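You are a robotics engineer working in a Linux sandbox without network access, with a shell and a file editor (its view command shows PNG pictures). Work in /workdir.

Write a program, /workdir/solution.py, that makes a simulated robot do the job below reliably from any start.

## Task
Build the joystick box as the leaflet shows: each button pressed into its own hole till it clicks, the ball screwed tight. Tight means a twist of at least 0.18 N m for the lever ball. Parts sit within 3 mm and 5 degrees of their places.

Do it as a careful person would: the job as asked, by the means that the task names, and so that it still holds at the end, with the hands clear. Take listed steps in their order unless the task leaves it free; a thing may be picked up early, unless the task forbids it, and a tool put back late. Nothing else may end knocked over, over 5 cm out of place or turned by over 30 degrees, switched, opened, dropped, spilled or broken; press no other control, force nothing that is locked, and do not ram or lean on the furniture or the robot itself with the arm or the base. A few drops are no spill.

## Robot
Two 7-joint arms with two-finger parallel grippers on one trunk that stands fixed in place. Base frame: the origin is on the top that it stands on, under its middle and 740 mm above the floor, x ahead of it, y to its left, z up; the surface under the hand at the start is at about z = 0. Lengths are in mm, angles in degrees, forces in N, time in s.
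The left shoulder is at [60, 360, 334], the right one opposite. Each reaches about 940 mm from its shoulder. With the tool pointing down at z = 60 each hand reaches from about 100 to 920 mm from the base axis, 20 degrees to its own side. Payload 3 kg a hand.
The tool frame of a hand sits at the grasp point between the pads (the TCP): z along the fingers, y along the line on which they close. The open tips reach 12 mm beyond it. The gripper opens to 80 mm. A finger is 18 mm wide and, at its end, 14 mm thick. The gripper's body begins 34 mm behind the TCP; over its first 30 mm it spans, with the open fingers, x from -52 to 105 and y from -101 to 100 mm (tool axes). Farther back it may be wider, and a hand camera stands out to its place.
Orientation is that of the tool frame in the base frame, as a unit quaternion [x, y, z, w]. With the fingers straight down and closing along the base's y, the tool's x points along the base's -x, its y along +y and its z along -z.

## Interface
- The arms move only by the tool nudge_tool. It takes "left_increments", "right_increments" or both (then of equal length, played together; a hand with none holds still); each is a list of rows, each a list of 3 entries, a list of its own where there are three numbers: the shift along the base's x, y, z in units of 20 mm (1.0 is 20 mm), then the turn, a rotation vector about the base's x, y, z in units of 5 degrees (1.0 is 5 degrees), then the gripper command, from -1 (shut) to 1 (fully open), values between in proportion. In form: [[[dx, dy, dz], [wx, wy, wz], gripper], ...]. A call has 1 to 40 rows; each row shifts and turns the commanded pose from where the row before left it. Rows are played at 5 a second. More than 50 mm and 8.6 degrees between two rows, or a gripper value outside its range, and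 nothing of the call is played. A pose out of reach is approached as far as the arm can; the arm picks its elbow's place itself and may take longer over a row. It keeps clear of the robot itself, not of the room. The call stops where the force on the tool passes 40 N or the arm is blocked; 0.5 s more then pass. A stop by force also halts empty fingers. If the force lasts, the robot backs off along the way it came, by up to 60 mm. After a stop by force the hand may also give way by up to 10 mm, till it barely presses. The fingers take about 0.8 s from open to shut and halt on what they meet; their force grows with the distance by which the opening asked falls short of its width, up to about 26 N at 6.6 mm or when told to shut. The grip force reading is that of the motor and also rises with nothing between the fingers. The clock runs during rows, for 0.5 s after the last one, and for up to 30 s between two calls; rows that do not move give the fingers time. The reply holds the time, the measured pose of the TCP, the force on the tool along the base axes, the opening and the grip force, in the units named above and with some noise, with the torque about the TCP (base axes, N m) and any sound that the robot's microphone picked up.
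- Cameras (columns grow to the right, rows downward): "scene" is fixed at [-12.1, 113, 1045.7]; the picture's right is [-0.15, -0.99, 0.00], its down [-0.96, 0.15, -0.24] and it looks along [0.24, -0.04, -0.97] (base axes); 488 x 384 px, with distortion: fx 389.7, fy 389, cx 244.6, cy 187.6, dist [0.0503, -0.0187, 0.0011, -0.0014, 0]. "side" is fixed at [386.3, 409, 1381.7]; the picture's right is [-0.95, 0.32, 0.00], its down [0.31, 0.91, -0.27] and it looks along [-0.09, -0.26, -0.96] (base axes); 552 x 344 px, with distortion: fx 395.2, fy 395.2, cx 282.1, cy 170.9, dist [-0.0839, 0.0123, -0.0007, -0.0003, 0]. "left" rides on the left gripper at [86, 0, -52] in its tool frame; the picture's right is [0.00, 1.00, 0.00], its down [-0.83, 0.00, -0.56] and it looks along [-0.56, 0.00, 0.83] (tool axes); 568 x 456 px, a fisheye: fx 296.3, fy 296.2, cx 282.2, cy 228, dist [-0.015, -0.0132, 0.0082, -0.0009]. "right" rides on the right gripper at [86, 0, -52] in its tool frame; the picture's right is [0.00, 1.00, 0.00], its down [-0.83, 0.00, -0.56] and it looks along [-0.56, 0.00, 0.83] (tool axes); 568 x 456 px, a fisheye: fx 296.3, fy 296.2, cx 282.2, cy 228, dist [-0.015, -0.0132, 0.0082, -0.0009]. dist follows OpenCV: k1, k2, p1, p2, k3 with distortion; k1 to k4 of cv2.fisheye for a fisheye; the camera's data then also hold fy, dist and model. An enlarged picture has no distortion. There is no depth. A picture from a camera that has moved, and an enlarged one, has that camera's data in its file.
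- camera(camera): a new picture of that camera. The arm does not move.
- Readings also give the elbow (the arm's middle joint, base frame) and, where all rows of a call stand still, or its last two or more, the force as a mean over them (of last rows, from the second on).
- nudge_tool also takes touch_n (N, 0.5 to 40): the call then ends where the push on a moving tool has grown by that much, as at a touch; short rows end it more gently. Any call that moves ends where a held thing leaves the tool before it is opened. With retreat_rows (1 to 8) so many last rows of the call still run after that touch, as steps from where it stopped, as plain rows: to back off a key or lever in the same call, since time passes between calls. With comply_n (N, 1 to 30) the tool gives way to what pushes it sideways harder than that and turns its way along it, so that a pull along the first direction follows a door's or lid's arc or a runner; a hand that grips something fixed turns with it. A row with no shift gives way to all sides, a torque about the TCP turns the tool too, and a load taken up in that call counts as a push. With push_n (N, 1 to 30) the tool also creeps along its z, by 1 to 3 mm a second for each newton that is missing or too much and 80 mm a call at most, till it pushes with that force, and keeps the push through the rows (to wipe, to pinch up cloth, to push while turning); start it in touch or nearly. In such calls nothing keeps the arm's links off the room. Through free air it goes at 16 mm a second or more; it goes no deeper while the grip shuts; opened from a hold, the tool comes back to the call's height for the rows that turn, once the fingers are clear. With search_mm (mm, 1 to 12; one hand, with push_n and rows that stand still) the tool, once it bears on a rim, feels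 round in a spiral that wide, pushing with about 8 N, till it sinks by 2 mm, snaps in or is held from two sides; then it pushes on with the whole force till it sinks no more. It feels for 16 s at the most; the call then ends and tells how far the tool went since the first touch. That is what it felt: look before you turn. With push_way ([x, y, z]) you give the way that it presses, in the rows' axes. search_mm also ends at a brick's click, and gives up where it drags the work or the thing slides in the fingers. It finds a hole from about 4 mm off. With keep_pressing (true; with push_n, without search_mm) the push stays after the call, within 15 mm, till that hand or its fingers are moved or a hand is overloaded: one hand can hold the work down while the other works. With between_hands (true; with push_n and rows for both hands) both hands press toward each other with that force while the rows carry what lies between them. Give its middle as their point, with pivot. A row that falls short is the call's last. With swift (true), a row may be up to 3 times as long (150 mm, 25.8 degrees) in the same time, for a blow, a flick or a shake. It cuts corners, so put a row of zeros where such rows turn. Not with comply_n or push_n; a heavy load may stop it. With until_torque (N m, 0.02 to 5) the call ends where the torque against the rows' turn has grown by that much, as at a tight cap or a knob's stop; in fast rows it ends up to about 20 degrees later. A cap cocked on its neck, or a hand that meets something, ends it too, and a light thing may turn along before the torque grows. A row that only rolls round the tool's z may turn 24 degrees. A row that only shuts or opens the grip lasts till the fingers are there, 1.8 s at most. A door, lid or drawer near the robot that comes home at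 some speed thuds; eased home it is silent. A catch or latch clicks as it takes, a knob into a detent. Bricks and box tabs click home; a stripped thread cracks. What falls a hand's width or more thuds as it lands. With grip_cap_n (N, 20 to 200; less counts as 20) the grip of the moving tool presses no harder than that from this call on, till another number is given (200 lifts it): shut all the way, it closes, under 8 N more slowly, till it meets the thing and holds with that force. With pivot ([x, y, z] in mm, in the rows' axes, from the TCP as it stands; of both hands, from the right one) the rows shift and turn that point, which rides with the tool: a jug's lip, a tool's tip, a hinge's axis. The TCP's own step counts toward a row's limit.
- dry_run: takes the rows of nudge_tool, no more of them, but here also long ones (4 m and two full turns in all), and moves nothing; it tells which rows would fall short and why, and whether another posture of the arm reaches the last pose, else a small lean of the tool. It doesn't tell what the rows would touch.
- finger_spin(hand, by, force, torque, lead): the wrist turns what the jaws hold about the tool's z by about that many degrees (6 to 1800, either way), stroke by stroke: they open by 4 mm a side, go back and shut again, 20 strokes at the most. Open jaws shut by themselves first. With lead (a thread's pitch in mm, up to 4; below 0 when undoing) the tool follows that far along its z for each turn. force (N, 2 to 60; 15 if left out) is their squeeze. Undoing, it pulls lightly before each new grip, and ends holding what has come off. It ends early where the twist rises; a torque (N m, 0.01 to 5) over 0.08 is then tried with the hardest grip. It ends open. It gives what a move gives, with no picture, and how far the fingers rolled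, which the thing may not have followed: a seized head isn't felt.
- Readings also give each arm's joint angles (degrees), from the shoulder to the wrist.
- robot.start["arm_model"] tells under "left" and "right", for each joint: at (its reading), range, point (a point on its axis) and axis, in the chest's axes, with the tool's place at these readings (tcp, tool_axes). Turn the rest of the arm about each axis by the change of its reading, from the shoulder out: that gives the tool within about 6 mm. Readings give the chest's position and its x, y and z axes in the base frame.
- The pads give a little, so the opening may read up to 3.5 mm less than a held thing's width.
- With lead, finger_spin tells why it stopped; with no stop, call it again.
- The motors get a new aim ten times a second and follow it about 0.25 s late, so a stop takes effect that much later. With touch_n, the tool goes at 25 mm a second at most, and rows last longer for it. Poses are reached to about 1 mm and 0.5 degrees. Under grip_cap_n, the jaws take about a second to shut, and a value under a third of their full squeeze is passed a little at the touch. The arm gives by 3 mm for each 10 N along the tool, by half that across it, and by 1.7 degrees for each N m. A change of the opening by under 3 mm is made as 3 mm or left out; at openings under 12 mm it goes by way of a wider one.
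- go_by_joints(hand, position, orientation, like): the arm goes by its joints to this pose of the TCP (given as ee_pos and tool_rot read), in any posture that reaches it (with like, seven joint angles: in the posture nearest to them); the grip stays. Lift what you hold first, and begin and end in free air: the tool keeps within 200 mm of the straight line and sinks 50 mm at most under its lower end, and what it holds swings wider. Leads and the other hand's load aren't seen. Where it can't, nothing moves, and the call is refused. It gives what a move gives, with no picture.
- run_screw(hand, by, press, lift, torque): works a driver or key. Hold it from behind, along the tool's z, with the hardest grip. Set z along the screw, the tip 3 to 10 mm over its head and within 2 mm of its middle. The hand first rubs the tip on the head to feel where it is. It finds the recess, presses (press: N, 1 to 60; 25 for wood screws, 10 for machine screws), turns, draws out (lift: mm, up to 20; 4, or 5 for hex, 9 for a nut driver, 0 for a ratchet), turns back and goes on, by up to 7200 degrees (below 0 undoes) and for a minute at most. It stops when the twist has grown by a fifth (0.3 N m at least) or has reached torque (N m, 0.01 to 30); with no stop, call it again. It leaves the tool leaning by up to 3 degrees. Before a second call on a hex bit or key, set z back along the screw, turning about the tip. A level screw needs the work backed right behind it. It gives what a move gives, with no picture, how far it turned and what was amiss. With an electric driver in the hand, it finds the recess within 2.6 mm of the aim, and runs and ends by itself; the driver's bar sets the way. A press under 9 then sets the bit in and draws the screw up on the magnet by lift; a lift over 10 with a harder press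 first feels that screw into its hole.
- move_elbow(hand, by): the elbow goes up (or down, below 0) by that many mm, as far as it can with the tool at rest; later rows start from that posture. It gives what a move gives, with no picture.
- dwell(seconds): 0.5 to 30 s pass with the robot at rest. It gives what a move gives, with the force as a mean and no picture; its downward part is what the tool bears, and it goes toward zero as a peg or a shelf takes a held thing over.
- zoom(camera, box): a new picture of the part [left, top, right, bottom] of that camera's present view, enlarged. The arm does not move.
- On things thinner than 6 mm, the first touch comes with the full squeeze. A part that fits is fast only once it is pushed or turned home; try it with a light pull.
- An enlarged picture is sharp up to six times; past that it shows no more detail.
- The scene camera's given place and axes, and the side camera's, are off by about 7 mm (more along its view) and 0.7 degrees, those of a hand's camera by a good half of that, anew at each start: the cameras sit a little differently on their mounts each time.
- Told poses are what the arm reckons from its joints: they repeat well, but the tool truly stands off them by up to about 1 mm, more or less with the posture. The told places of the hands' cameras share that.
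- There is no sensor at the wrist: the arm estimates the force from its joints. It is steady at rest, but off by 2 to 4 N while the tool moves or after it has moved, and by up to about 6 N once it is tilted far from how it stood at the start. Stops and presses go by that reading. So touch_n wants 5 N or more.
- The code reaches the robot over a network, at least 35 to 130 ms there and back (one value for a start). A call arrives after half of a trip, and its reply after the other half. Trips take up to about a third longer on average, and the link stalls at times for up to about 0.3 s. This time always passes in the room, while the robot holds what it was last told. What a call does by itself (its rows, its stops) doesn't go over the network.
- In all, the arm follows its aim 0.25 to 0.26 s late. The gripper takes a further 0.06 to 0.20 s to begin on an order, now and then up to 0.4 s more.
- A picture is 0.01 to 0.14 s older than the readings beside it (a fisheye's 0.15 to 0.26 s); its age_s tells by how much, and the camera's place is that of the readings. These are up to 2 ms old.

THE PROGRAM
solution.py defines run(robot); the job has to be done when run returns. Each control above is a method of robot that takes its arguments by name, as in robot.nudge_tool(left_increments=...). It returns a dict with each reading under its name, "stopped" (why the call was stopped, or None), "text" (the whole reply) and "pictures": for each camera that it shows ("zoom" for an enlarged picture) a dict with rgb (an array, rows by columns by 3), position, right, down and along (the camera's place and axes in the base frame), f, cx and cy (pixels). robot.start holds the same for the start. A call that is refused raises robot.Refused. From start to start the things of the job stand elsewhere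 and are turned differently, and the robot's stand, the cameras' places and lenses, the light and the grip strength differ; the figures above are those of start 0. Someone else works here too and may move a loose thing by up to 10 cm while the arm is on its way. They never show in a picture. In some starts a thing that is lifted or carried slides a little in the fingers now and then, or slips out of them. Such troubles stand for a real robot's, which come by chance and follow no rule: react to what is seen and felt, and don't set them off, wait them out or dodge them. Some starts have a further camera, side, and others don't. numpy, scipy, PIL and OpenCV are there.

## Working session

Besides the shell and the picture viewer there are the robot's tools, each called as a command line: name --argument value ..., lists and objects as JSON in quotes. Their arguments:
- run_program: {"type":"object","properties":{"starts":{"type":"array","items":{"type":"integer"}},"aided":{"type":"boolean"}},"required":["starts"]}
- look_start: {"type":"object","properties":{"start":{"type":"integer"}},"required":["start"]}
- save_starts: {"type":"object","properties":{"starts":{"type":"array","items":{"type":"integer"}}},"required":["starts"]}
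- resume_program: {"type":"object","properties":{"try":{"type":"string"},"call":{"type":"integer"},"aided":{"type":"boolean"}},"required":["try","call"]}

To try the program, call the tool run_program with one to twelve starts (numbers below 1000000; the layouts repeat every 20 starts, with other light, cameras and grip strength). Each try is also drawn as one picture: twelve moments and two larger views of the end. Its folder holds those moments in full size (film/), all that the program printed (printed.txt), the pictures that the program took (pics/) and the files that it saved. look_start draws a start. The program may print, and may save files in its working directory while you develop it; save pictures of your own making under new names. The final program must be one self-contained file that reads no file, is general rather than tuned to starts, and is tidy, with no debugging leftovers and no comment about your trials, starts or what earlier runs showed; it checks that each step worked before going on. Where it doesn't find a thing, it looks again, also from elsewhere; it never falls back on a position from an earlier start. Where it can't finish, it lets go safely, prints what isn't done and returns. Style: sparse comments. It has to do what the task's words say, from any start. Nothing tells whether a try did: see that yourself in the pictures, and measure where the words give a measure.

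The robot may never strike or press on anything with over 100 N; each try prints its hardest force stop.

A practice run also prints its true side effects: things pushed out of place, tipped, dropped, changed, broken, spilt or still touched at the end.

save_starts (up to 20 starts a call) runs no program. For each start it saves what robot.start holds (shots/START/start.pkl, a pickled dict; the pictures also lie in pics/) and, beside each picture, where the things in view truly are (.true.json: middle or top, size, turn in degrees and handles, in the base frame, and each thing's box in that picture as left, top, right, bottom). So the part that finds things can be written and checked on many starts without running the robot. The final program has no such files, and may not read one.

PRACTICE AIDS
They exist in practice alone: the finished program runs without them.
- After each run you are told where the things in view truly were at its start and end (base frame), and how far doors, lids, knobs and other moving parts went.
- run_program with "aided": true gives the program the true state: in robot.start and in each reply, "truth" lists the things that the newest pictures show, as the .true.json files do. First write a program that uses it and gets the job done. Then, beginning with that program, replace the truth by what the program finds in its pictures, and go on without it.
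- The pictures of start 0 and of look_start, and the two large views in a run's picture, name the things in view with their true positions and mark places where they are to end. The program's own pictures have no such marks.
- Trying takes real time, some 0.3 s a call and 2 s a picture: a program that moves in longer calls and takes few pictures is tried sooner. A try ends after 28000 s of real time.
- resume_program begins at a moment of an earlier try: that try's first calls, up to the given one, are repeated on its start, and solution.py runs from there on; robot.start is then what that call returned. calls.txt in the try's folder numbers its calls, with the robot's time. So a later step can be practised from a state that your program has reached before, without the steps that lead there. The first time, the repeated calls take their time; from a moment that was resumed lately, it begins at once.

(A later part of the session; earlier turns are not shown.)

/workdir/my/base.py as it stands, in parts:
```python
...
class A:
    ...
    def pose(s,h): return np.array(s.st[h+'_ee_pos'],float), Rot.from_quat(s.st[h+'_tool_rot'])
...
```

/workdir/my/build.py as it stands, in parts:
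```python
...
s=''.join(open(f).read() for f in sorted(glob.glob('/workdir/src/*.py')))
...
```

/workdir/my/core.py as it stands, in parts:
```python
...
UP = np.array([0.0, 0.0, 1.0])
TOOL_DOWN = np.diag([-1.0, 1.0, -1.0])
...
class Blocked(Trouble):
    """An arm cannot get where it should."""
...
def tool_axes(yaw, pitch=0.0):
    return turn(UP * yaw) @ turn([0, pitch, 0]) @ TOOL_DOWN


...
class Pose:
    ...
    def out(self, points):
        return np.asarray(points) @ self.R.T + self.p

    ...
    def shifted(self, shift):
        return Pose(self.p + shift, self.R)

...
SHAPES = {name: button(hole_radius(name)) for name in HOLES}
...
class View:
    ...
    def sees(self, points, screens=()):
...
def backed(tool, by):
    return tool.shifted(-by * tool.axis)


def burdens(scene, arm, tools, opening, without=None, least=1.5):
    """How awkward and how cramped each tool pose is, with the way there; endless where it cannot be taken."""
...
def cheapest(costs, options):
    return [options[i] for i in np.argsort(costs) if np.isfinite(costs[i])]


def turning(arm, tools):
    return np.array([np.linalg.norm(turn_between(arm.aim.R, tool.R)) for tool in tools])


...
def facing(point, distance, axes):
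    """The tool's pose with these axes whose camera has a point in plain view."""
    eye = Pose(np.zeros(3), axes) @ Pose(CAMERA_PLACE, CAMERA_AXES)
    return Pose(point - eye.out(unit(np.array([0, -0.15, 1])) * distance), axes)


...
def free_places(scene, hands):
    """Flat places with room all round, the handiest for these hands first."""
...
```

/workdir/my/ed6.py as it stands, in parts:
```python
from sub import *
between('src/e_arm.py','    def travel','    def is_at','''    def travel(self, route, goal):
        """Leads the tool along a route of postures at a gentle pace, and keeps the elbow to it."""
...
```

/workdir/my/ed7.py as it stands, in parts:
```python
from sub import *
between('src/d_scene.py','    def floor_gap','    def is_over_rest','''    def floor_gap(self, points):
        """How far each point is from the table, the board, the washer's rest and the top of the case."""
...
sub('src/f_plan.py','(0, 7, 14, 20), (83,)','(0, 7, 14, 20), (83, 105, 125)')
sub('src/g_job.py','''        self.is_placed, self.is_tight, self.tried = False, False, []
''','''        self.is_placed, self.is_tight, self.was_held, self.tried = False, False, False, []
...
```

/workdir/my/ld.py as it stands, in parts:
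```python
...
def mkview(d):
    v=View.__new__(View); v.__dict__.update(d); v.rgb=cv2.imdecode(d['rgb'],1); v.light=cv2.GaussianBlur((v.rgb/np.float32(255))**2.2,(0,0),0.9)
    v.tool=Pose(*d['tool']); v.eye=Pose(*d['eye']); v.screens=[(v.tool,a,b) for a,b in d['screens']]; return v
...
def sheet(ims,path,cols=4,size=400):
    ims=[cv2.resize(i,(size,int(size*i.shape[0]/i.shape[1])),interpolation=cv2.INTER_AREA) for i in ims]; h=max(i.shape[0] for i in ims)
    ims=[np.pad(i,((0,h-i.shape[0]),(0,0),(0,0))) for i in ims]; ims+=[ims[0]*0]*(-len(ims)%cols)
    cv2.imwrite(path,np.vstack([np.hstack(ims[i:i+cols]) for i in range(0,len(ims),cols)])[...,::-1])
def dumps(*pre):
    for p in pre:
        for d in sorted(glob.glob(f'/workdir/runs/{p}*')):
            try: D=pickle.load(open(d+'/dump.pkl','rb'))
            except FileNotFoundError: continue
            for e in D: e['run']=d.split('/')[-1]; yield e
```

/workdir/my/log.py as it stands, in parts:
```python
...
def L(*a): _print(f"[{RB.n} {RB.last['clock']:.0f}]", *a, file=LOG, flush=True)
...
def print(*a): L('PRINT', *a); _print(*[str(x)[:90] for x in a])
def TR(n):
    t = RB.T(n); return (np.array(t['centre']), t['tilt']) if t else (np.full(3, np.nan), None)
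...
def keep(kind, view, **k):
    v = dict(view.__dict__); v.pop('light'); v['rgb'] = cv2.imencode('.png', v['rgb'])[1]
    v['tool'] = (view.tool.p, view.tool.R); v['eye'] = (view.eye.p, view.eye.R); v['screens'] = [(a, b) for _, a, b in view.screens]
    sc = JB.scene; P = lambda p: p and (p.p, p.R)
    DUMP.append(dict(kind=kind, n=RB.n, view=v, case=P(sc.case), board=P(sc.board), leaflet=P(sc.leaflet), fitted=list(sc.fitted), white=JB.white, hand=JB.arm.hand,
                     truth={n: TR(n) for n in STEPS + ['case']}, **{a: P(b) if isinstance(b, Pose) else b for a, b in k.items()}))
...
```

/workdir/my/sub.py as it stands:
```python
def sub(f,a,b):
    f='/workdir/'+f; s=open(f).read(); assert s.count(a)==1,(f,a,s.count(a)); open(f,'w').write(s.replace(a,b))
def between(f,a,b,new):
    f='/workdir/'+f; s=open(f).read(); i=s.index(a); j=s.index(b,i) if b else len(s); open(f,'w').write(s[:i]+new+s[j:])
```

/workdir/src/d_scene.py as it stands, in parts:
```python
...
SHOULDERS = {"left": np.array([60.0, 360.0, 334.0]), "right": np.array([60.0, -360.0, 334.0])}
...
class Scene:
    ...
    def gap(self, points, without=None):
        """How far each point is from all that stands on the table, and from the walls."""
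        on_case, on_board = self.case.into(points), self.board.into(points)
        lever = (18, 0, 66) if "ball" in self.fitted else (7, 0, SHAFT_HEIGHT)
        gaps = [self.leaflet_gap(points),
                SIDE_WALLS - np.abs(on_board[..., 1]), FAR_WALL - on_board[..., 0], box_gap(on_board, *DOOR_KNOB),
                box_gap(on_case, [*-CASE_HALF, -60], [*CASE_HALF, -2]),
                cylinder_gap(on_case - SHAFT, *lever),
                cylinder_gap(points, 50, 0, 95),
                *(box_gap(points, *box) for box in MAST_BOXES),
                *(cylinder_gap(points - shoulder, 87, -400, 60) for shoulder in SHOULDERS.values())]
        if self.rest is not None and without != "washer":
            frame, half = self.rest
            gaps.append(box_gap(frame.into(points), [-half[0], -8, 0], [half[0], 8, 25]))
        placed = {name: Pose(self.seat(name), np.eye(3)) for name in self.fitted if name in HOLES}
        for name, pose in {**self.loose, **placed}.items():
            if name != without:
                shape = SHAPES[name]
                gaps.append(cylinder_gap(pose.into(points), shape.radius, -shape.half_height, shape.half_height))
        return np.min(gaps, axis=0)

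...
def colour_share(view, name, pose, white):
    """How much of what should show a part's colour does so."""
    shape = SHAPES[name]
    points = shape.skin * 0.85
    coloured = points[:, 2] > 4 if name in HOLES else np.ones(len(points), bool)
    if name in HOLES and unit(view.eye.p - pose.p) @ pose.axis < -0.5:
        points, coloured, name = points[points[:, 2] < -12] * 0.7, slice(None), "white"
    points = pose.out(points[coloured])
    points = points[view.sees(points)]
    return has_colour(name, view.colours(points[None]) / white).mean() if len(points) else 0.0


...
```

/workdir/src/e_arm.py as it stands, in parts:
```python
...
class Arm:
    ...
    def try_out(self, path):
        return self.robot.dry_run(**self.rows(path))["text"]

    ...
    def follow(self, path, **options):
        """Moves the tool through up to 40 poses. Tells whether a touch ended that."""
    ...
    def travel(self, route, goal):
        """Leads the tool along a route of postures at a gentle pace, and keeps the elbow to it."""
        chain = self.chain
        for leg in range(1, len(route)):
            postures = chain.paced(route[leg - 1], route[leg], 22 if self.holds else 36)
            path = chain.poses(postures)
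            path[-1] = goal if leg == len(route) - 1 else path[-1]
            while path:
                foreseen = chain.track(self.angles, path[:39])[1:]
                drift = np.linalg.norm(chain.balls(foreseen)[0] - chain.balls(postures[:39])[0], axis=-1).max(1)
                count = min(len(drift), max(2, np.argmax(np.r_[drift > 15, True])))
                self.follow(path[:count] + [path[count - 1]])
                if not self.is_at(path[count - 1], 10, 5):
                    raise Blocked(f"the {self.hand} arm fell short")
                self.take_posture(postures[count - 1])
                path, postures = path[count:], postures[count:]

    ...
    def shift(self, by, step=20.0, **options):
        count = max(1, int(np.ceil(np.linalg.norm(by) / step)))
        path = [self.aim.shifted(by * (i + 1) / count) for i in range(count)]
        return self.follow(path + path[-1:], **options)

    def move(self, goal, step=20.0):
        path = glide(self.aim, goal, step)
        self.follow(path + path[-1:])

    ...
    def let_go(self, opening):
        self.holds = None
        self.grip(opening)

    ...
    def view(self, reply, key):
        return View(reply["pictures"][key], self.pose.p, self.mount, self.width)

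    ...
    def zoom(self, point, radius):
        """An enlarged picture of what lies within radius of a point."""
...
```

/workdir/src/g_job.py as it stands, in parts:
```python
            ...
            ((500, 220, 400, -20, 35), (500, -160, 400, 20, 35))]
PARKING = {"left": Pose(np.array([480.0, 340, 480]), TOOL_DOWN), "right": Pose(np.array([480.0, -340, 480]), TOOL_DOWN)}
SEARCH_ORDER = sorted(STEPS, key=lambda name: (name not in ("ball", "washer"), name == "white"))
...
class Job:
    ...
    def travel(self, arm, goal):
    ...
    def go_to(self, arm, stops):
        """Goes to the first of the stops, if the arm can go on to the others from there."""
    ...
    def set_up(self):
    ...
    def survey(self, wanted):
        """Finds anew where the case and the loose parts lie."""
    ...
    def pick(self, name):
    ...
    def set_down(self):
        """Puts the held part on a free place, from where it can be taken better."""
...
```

View /tmp/a.png

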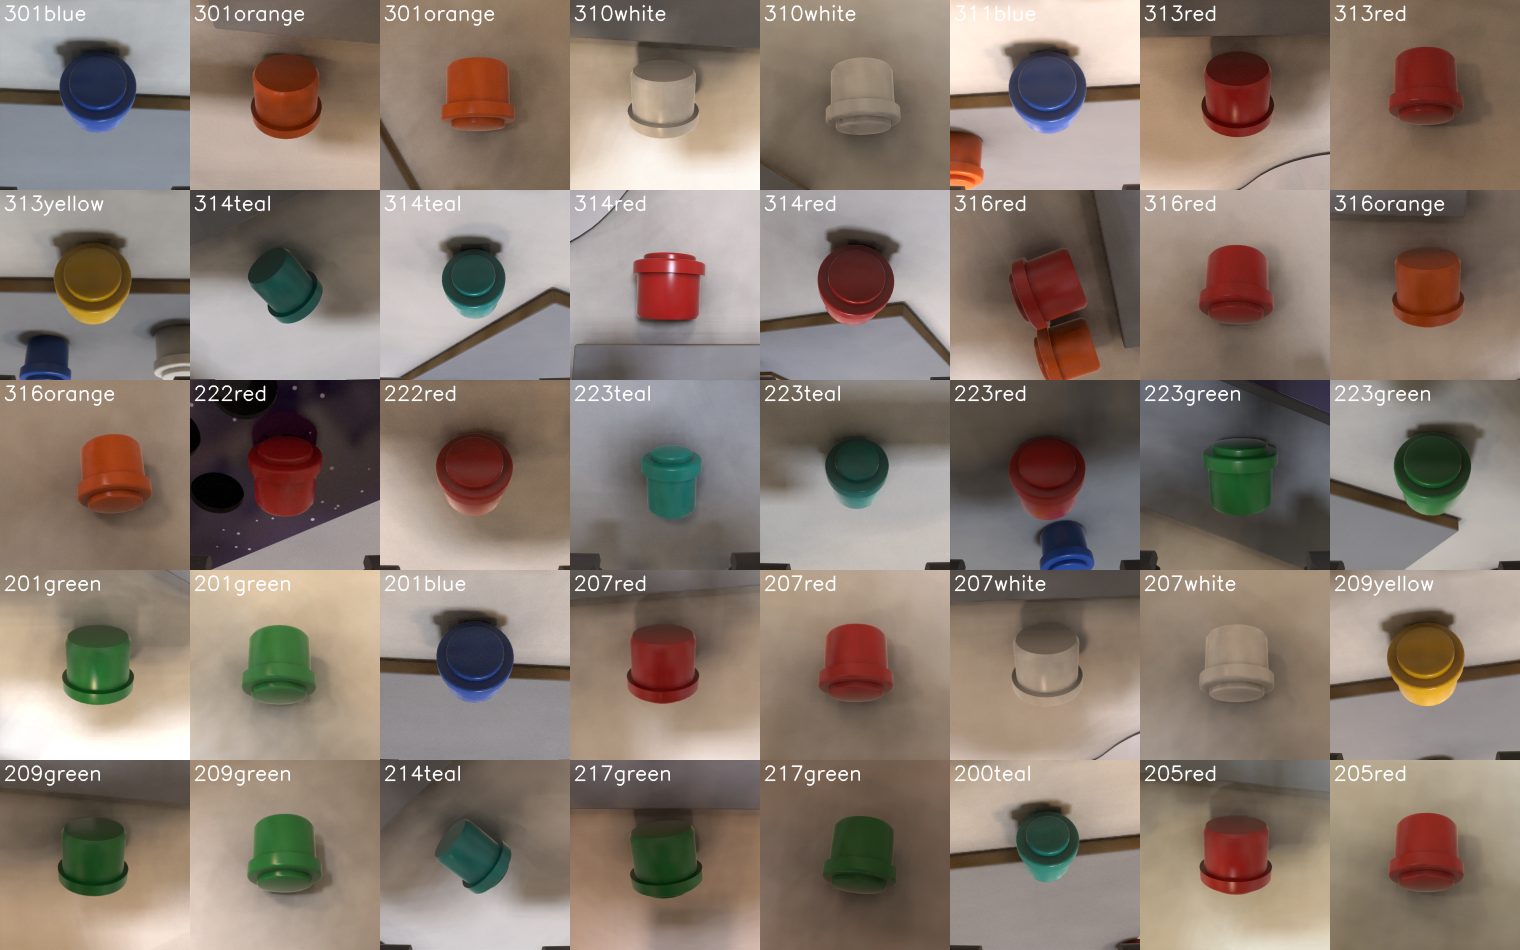

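```bash
cd /workdir/my && cat > ed8.py <<'EOF'
from sub import *
between('src/d_scene.py','''    shape = SHAPES[name]
    points = shape.skin * 0.85''','    points = points[view.sees(points)]','''    points = pose.out(SHAPES[name].skin * 0.8)
''')
sub('src/g_job.py','''PARKING = {"left": Pose(np.array([480.0, 340, 480]), TOOL_DOWN), "right": Pose(np.array([480.0, -340, 480]), TOOL_DOWN)}''',
'''PARKING = {hand: Pose(shoulder + [420, 0, 390], tool_axes(0, -35)) for hand, shoulder in SHOULDERS.items()}''')
sub('src/e_arm.py','''                self.follow(path[:count] + [path[count - 1]])
''','''                if "fall short" in self.try_out(path[:count]):
                    raise Blocked(f"the way of the {self.hand} arm is barred")
                self.follow(path[:count] + [path[count - 1]])
''')
EOF
python3 ed8.py; cat > t_ball.py <<'EOF'

def work(s):
    s.set_up(); s.survey('ball'); sc = s.scene
    s.pick('washer'); s.set_down(); L('WASHER', *TR('washer'))
    for k in range(2):
        try:
            s.pick('washer'); RB.zoom(camera=s.arm.hand, box=[180, 200, 380, 400]); L('WASHER', *TR('washer')); s.set_down()
        except Trouble as t: L(t); s.survey('washer')
    for k in range(3):
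        s.pick('ball'); a = s.arm; keep('x', a.zoom(a.pose.p, 30), name='ball')
        L('BALL', *TR('ball'))
        place = free_places(sc, [a.hand])[0] + UP * 17.5
        tools = [Pose(place, tool_axes(y, 50)) for y in range(0, 360, 15)]
        t = next(t for t in cheapest(burdens(sc, a, tools, 47) + turning(a, tools) / 100, tools) if s.go_to(a, [t.shifted(UP * 50), t]))
        a.move(t.shifted(UP * 10)); a.shift(-UP * 10.5, 3, touch_n=6); a.let_go(47); keep('x', a.zoom(place, 30), name='ball'); a.move(backed(a.aim, 65))
        keep('x', a.zoom(place, 42), name='ball'); L('BALL', *TR('ball')); RB.dwell(seconds=5)
        for yaw in (-120, -60, 0, 60, 120):
            with suppress(Trouble):
                s.travel(a, facing(place, 170, tool_axes(yaw, 0))); keep('x', a.zoom(place, 42), name='ball'); L('BALL', *TR('ball'))
        sc.loose['ball'] = Pose(place, np.eye(3))
Job.work = work
EOF
python3 build.py log t_ball
```

```text
(no output)
```

run_program --starts '[306]' --aided true

```text
start 306: the program ran to its end; ended at 389 s after 396 calls; force stops 0; side effects: none; picture: runs/028_start306/film.png
truly, at the start (base frame, mm): shaft sleeve middle [519.0, 55.0, 25.0], turned 80.0 degrees; dust washer middle [325.0, 211.0, 22.0], turned 90.0 degrees; large red arcade button middle [248.0, -399.0, 24.0], turned -180.0 degrees; large yellow arcade button middle [365.0, -403.0, 24.0], turned -41.0 degrees; large green arcade button middle [155.0, -122.0, 15.0], turned 83.0 degrees; large blue arcade button middle [336.0, -265.0, 24.0], turned -119.0 degrees; large white arcade button middle [108.0, -232.0, 15.0], turned 30.0 degrees; large orange arcade button middle [480.0, -339.0, 24.0], turned 81.0 degrees; small teal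 arcade button middle [518.0, -269.0, 24.0], turned 78.0 degrees; small purple arcade button middle [512.0, -79.0, 24.0], turned -70.0 degrees; lever ball middle [424.0, 333.0, 26.0], turned -70.0 degrees; joystick box leaflet middle [656.0, -27.0, 133.0], turned -90.0 degrees; joystick case middle [385.0, -15.0, 55.0], turned -90.0 degrees; grey project board middle [375.0, -15.0, 5.0], turned -90.0 degrees; peg rest middle [325.0, 245.0, 17.0], turned -90.0 degrees
truly, at the end (base frame, mm): shaft sleeve middle [519.0, 55.0, 25.0], turned 80.0 degrees; dust washer middle [474.0, -515.0, 1.0], turned 36.0 degrees; large red arcade button middle [248.0, -399.0, 24.0], turned -180.0 degrees; large yellow arcade button middle [365.0, -403.0, 24.0], turned -41.0 degrees; large green arcade button middle [155.0, -122.0, 15.0], turned 83.0 degrees; large blue arcade button middle [336.0, -265.0, 24.0], turned -119.0 degrees; large white arcade button middle [108.0, -232.0, 15.0], turned 30.0 degrees; large orange arcade button middle [480.0, -339.0, 24.0], turned 81.0 degrees; small teal arcade button middle [518.0, -269.0, 24.0], turned 78.0 degrees; small purple arcade button middle [512.0, -79.0, 24.0], turned -70.0 degrees; lever ball middle [501.0, 459.0, 16.0], turned 158.0 degrees
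```

```bash
cd /workdir/my && grep -v " dry " ../runs/028*/log.txt | awk -F'[][ ]' '$2>=78' | grep -v "examine [^w]\|white" | cut -c1-170 | uniq -f2 | head -60; cat > u3.py <<'EOF'
from ld import *
ims=[]
for e in dumps('028'):
    if e['kind']=='x' or (e['kind']=='close' and e['name']=='washer'):
        v=mkview(e['view']); im=v.rgb.copy(); cv2.putText(im,f"{e['n']} {e['truth']['ball'][1]}",(10,60),0,2,(255,255,255),3); ims.append(im)
print(len(ims)); sheet(ims[:32],'/tmp/a.png',7,220)
EOF
python3 u3.py
```

```text
[86 75]     POSTURE [375.2  -9.8 200.6] [ 48.7   0.3   0.  138.9  -4.2  45.  -33.2] [-13.    0.1  13.1  -0.2  -0.3   0.1   0.1] None
[88 77] mount [ 0.1  2.7  3.6 -0.5 -0.4 -0.4] [-0.2  0.3  3.9] [92. 94. 86.]
[88 77] furniture [np.float64(0.79), np.float64(0.83)] [374.2 -15.2   9.1] [556.2 -26.    0.1]
[94 86]   examine washer  [325.3 211.   22. ] tilt 0 sup 0.87 err [ 0.3  0.  -0. ] 0
[108 86]   examine washer  [ 104.6 -234.7    1. ] tilt 0 sup 0.31 err [-220.4 -445.7  -21. ] 0
[117 105] SURVEY missing []
[142 125]   examine washer like [324.6 211.3  22. ] tilt 0 sup 0.81 err [-0.4  0.3  0. ] 0
[144 129]      nudge_tool {'touch_n': 10} [324.2, 212.1, 28.7] F [-0.3, 0.9, 1.2] w 49.9 None  []
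[144 129]     settled [-0.1  0.2 -0.8] aim [0. 0. 0.] rot [-0.3 -0.1  0. ]
[147 134] PICKED washer right w 37.1 lean 5 q [ 63.9  34.4   2.5 105.2  -7.7  44.1 -43.3]
[163 155]      nudge_tool {'touch_n': 6} [475.1, -514.6, 13.7] F [0.4, 0.5, 1.0] w 36.7 None  []
[165 158] SET DOWN [ 477.8 -508.8   78.7]
[165 158] WASHER [ 475. -515.    1.] 0
[172 163]   examine washer like [ 474.4 -514.9    1. ] tilt 0 sup 0.72 err [-0.6  0.1  0. ] 0
[174 167]      nudge_tool {'touch_n': 10} [474.8, -514.8, 12.4] F [-1.0, 1.2, 0.8] w 49.9 None  []
[174 167]     settled [ 0.4  0.1 -0.1] aim [0. 0. 0.] rot [0.1 0.2 0.1]
[177 172] PICKED washer right w 35.9 lean 0 q [-19.   12.7  -1.3 148.    0.8  19.4 -43.6]
[178 172] WASHER [ 474. -515.   70.] 0
[186 177]      nudge_tool {'touch_n': 6} [474.8, -514.8, 13.0] F [-0.8, 0.3, 0.9] w 35.9 None  []
[188 180] SET DOWN [ 475.4 -515.4   78.2]
[195 184]   examine washer like [ 474.1 -514.7    1. ] tilt 0 sup 0.73 err [0.1 0.3 0. ] 0
[197 188]      nudge_tool {'touch_n': 10} [474.2, -514.1, 12.3] F [0.2, 0.4, 0.7] w 49.9 None  []
[197 188]     settled [ 0.1  0.6 -0.2] aim [0. 0. 0.] rot [ 0.3  0.  -0. ]
[200 193] PICKED washer right w 36.3 lean -0 q [-25.9  12.9   4.9 148.   -2.5  19.3 -71.2]
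[201 193] WASHER [ 474. -515.   69.] 0
[209 198]      nudge_tool {'touch_n': 6} [474.6, -514.7, 13.3] F [-0.5, 0.0, 1.4] w 36.3 None  []
[211 202] SET DOWN [ 474.8 -514.5   77.8]
[231 223]      nudge_tool {'touch_n': 10} [423.7, 333.1, 24.3] F [-0.4, 0.4, 0.0] w 47.2 None  []
[231 223]     settled [-0.3  0.2 -0.4] aim [0. 0. 0.] rot [-0.1 -0.1 -0.1]
[234 229] PICKED ball left w 32.8 lean -0 q [  4.    1.8   0.3 162.4  -0.1  15.7 -48.6]
[235 229] BALL [424. 333.  95.] 0
[248 238]      nudge_tool {'touch_n': 6} [499.1, 460.0, 17.2] F [1.3, 1.0, -1.7] w 32.8 None  []
[252 241] BALL [502. 458.  17.] 58
[290 281]      nudge_tool {'touch_n': 10} [501.9, 458.6, 16.2] F [-0.6, 1.5, -1.3] w 46.8 None  []
[290 281]     settled [-0.2 -0.  -0.2] aim [0. 0. 0.] rot [ 0.1  0.1 -0. ]
[293 286] PICKED ball left w 33.1 lean 0 q [-13.2  13.2   0.5 146.2  -0.9  20.7 -41.9]
[294 286] BALL [502. 458.  86.] 58
[304 294]      nudge_tool {'touch_n': 6} [498.8, 460.0, 16.8] F [0.2, 1.2, -0.4] w 33.1 None  []
[308 297] BALL [496. 457.  17.] 107
[348 340]      nudge_tool {'touch_n': 10} [496.0, 456.9, 16.5] F [-0.3, 0.5, -0.8] w 47.2 None  []
[348 340]     settled [-0.2 -0.4  0.1] aim [0. 0. 0.] rot [ 0.3 -0.  -0.1]
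[351 345] PICKED ball left w 33.5 lean 0 q [-15.1  12.5   2.3 147.4  -2.2  20.2 -71. ]
[352 345] BALL [496. 457.  87.] 106
[365 354]      nudge_tool {'touch_n': 6} [498.1, 460.0, 17.5] F [0.5, 0.9, -1.2] w 33.5 None  []
[369 357] BALL [501. 459.  16.] 158
[396 388] END 0 cpu 38
27
```

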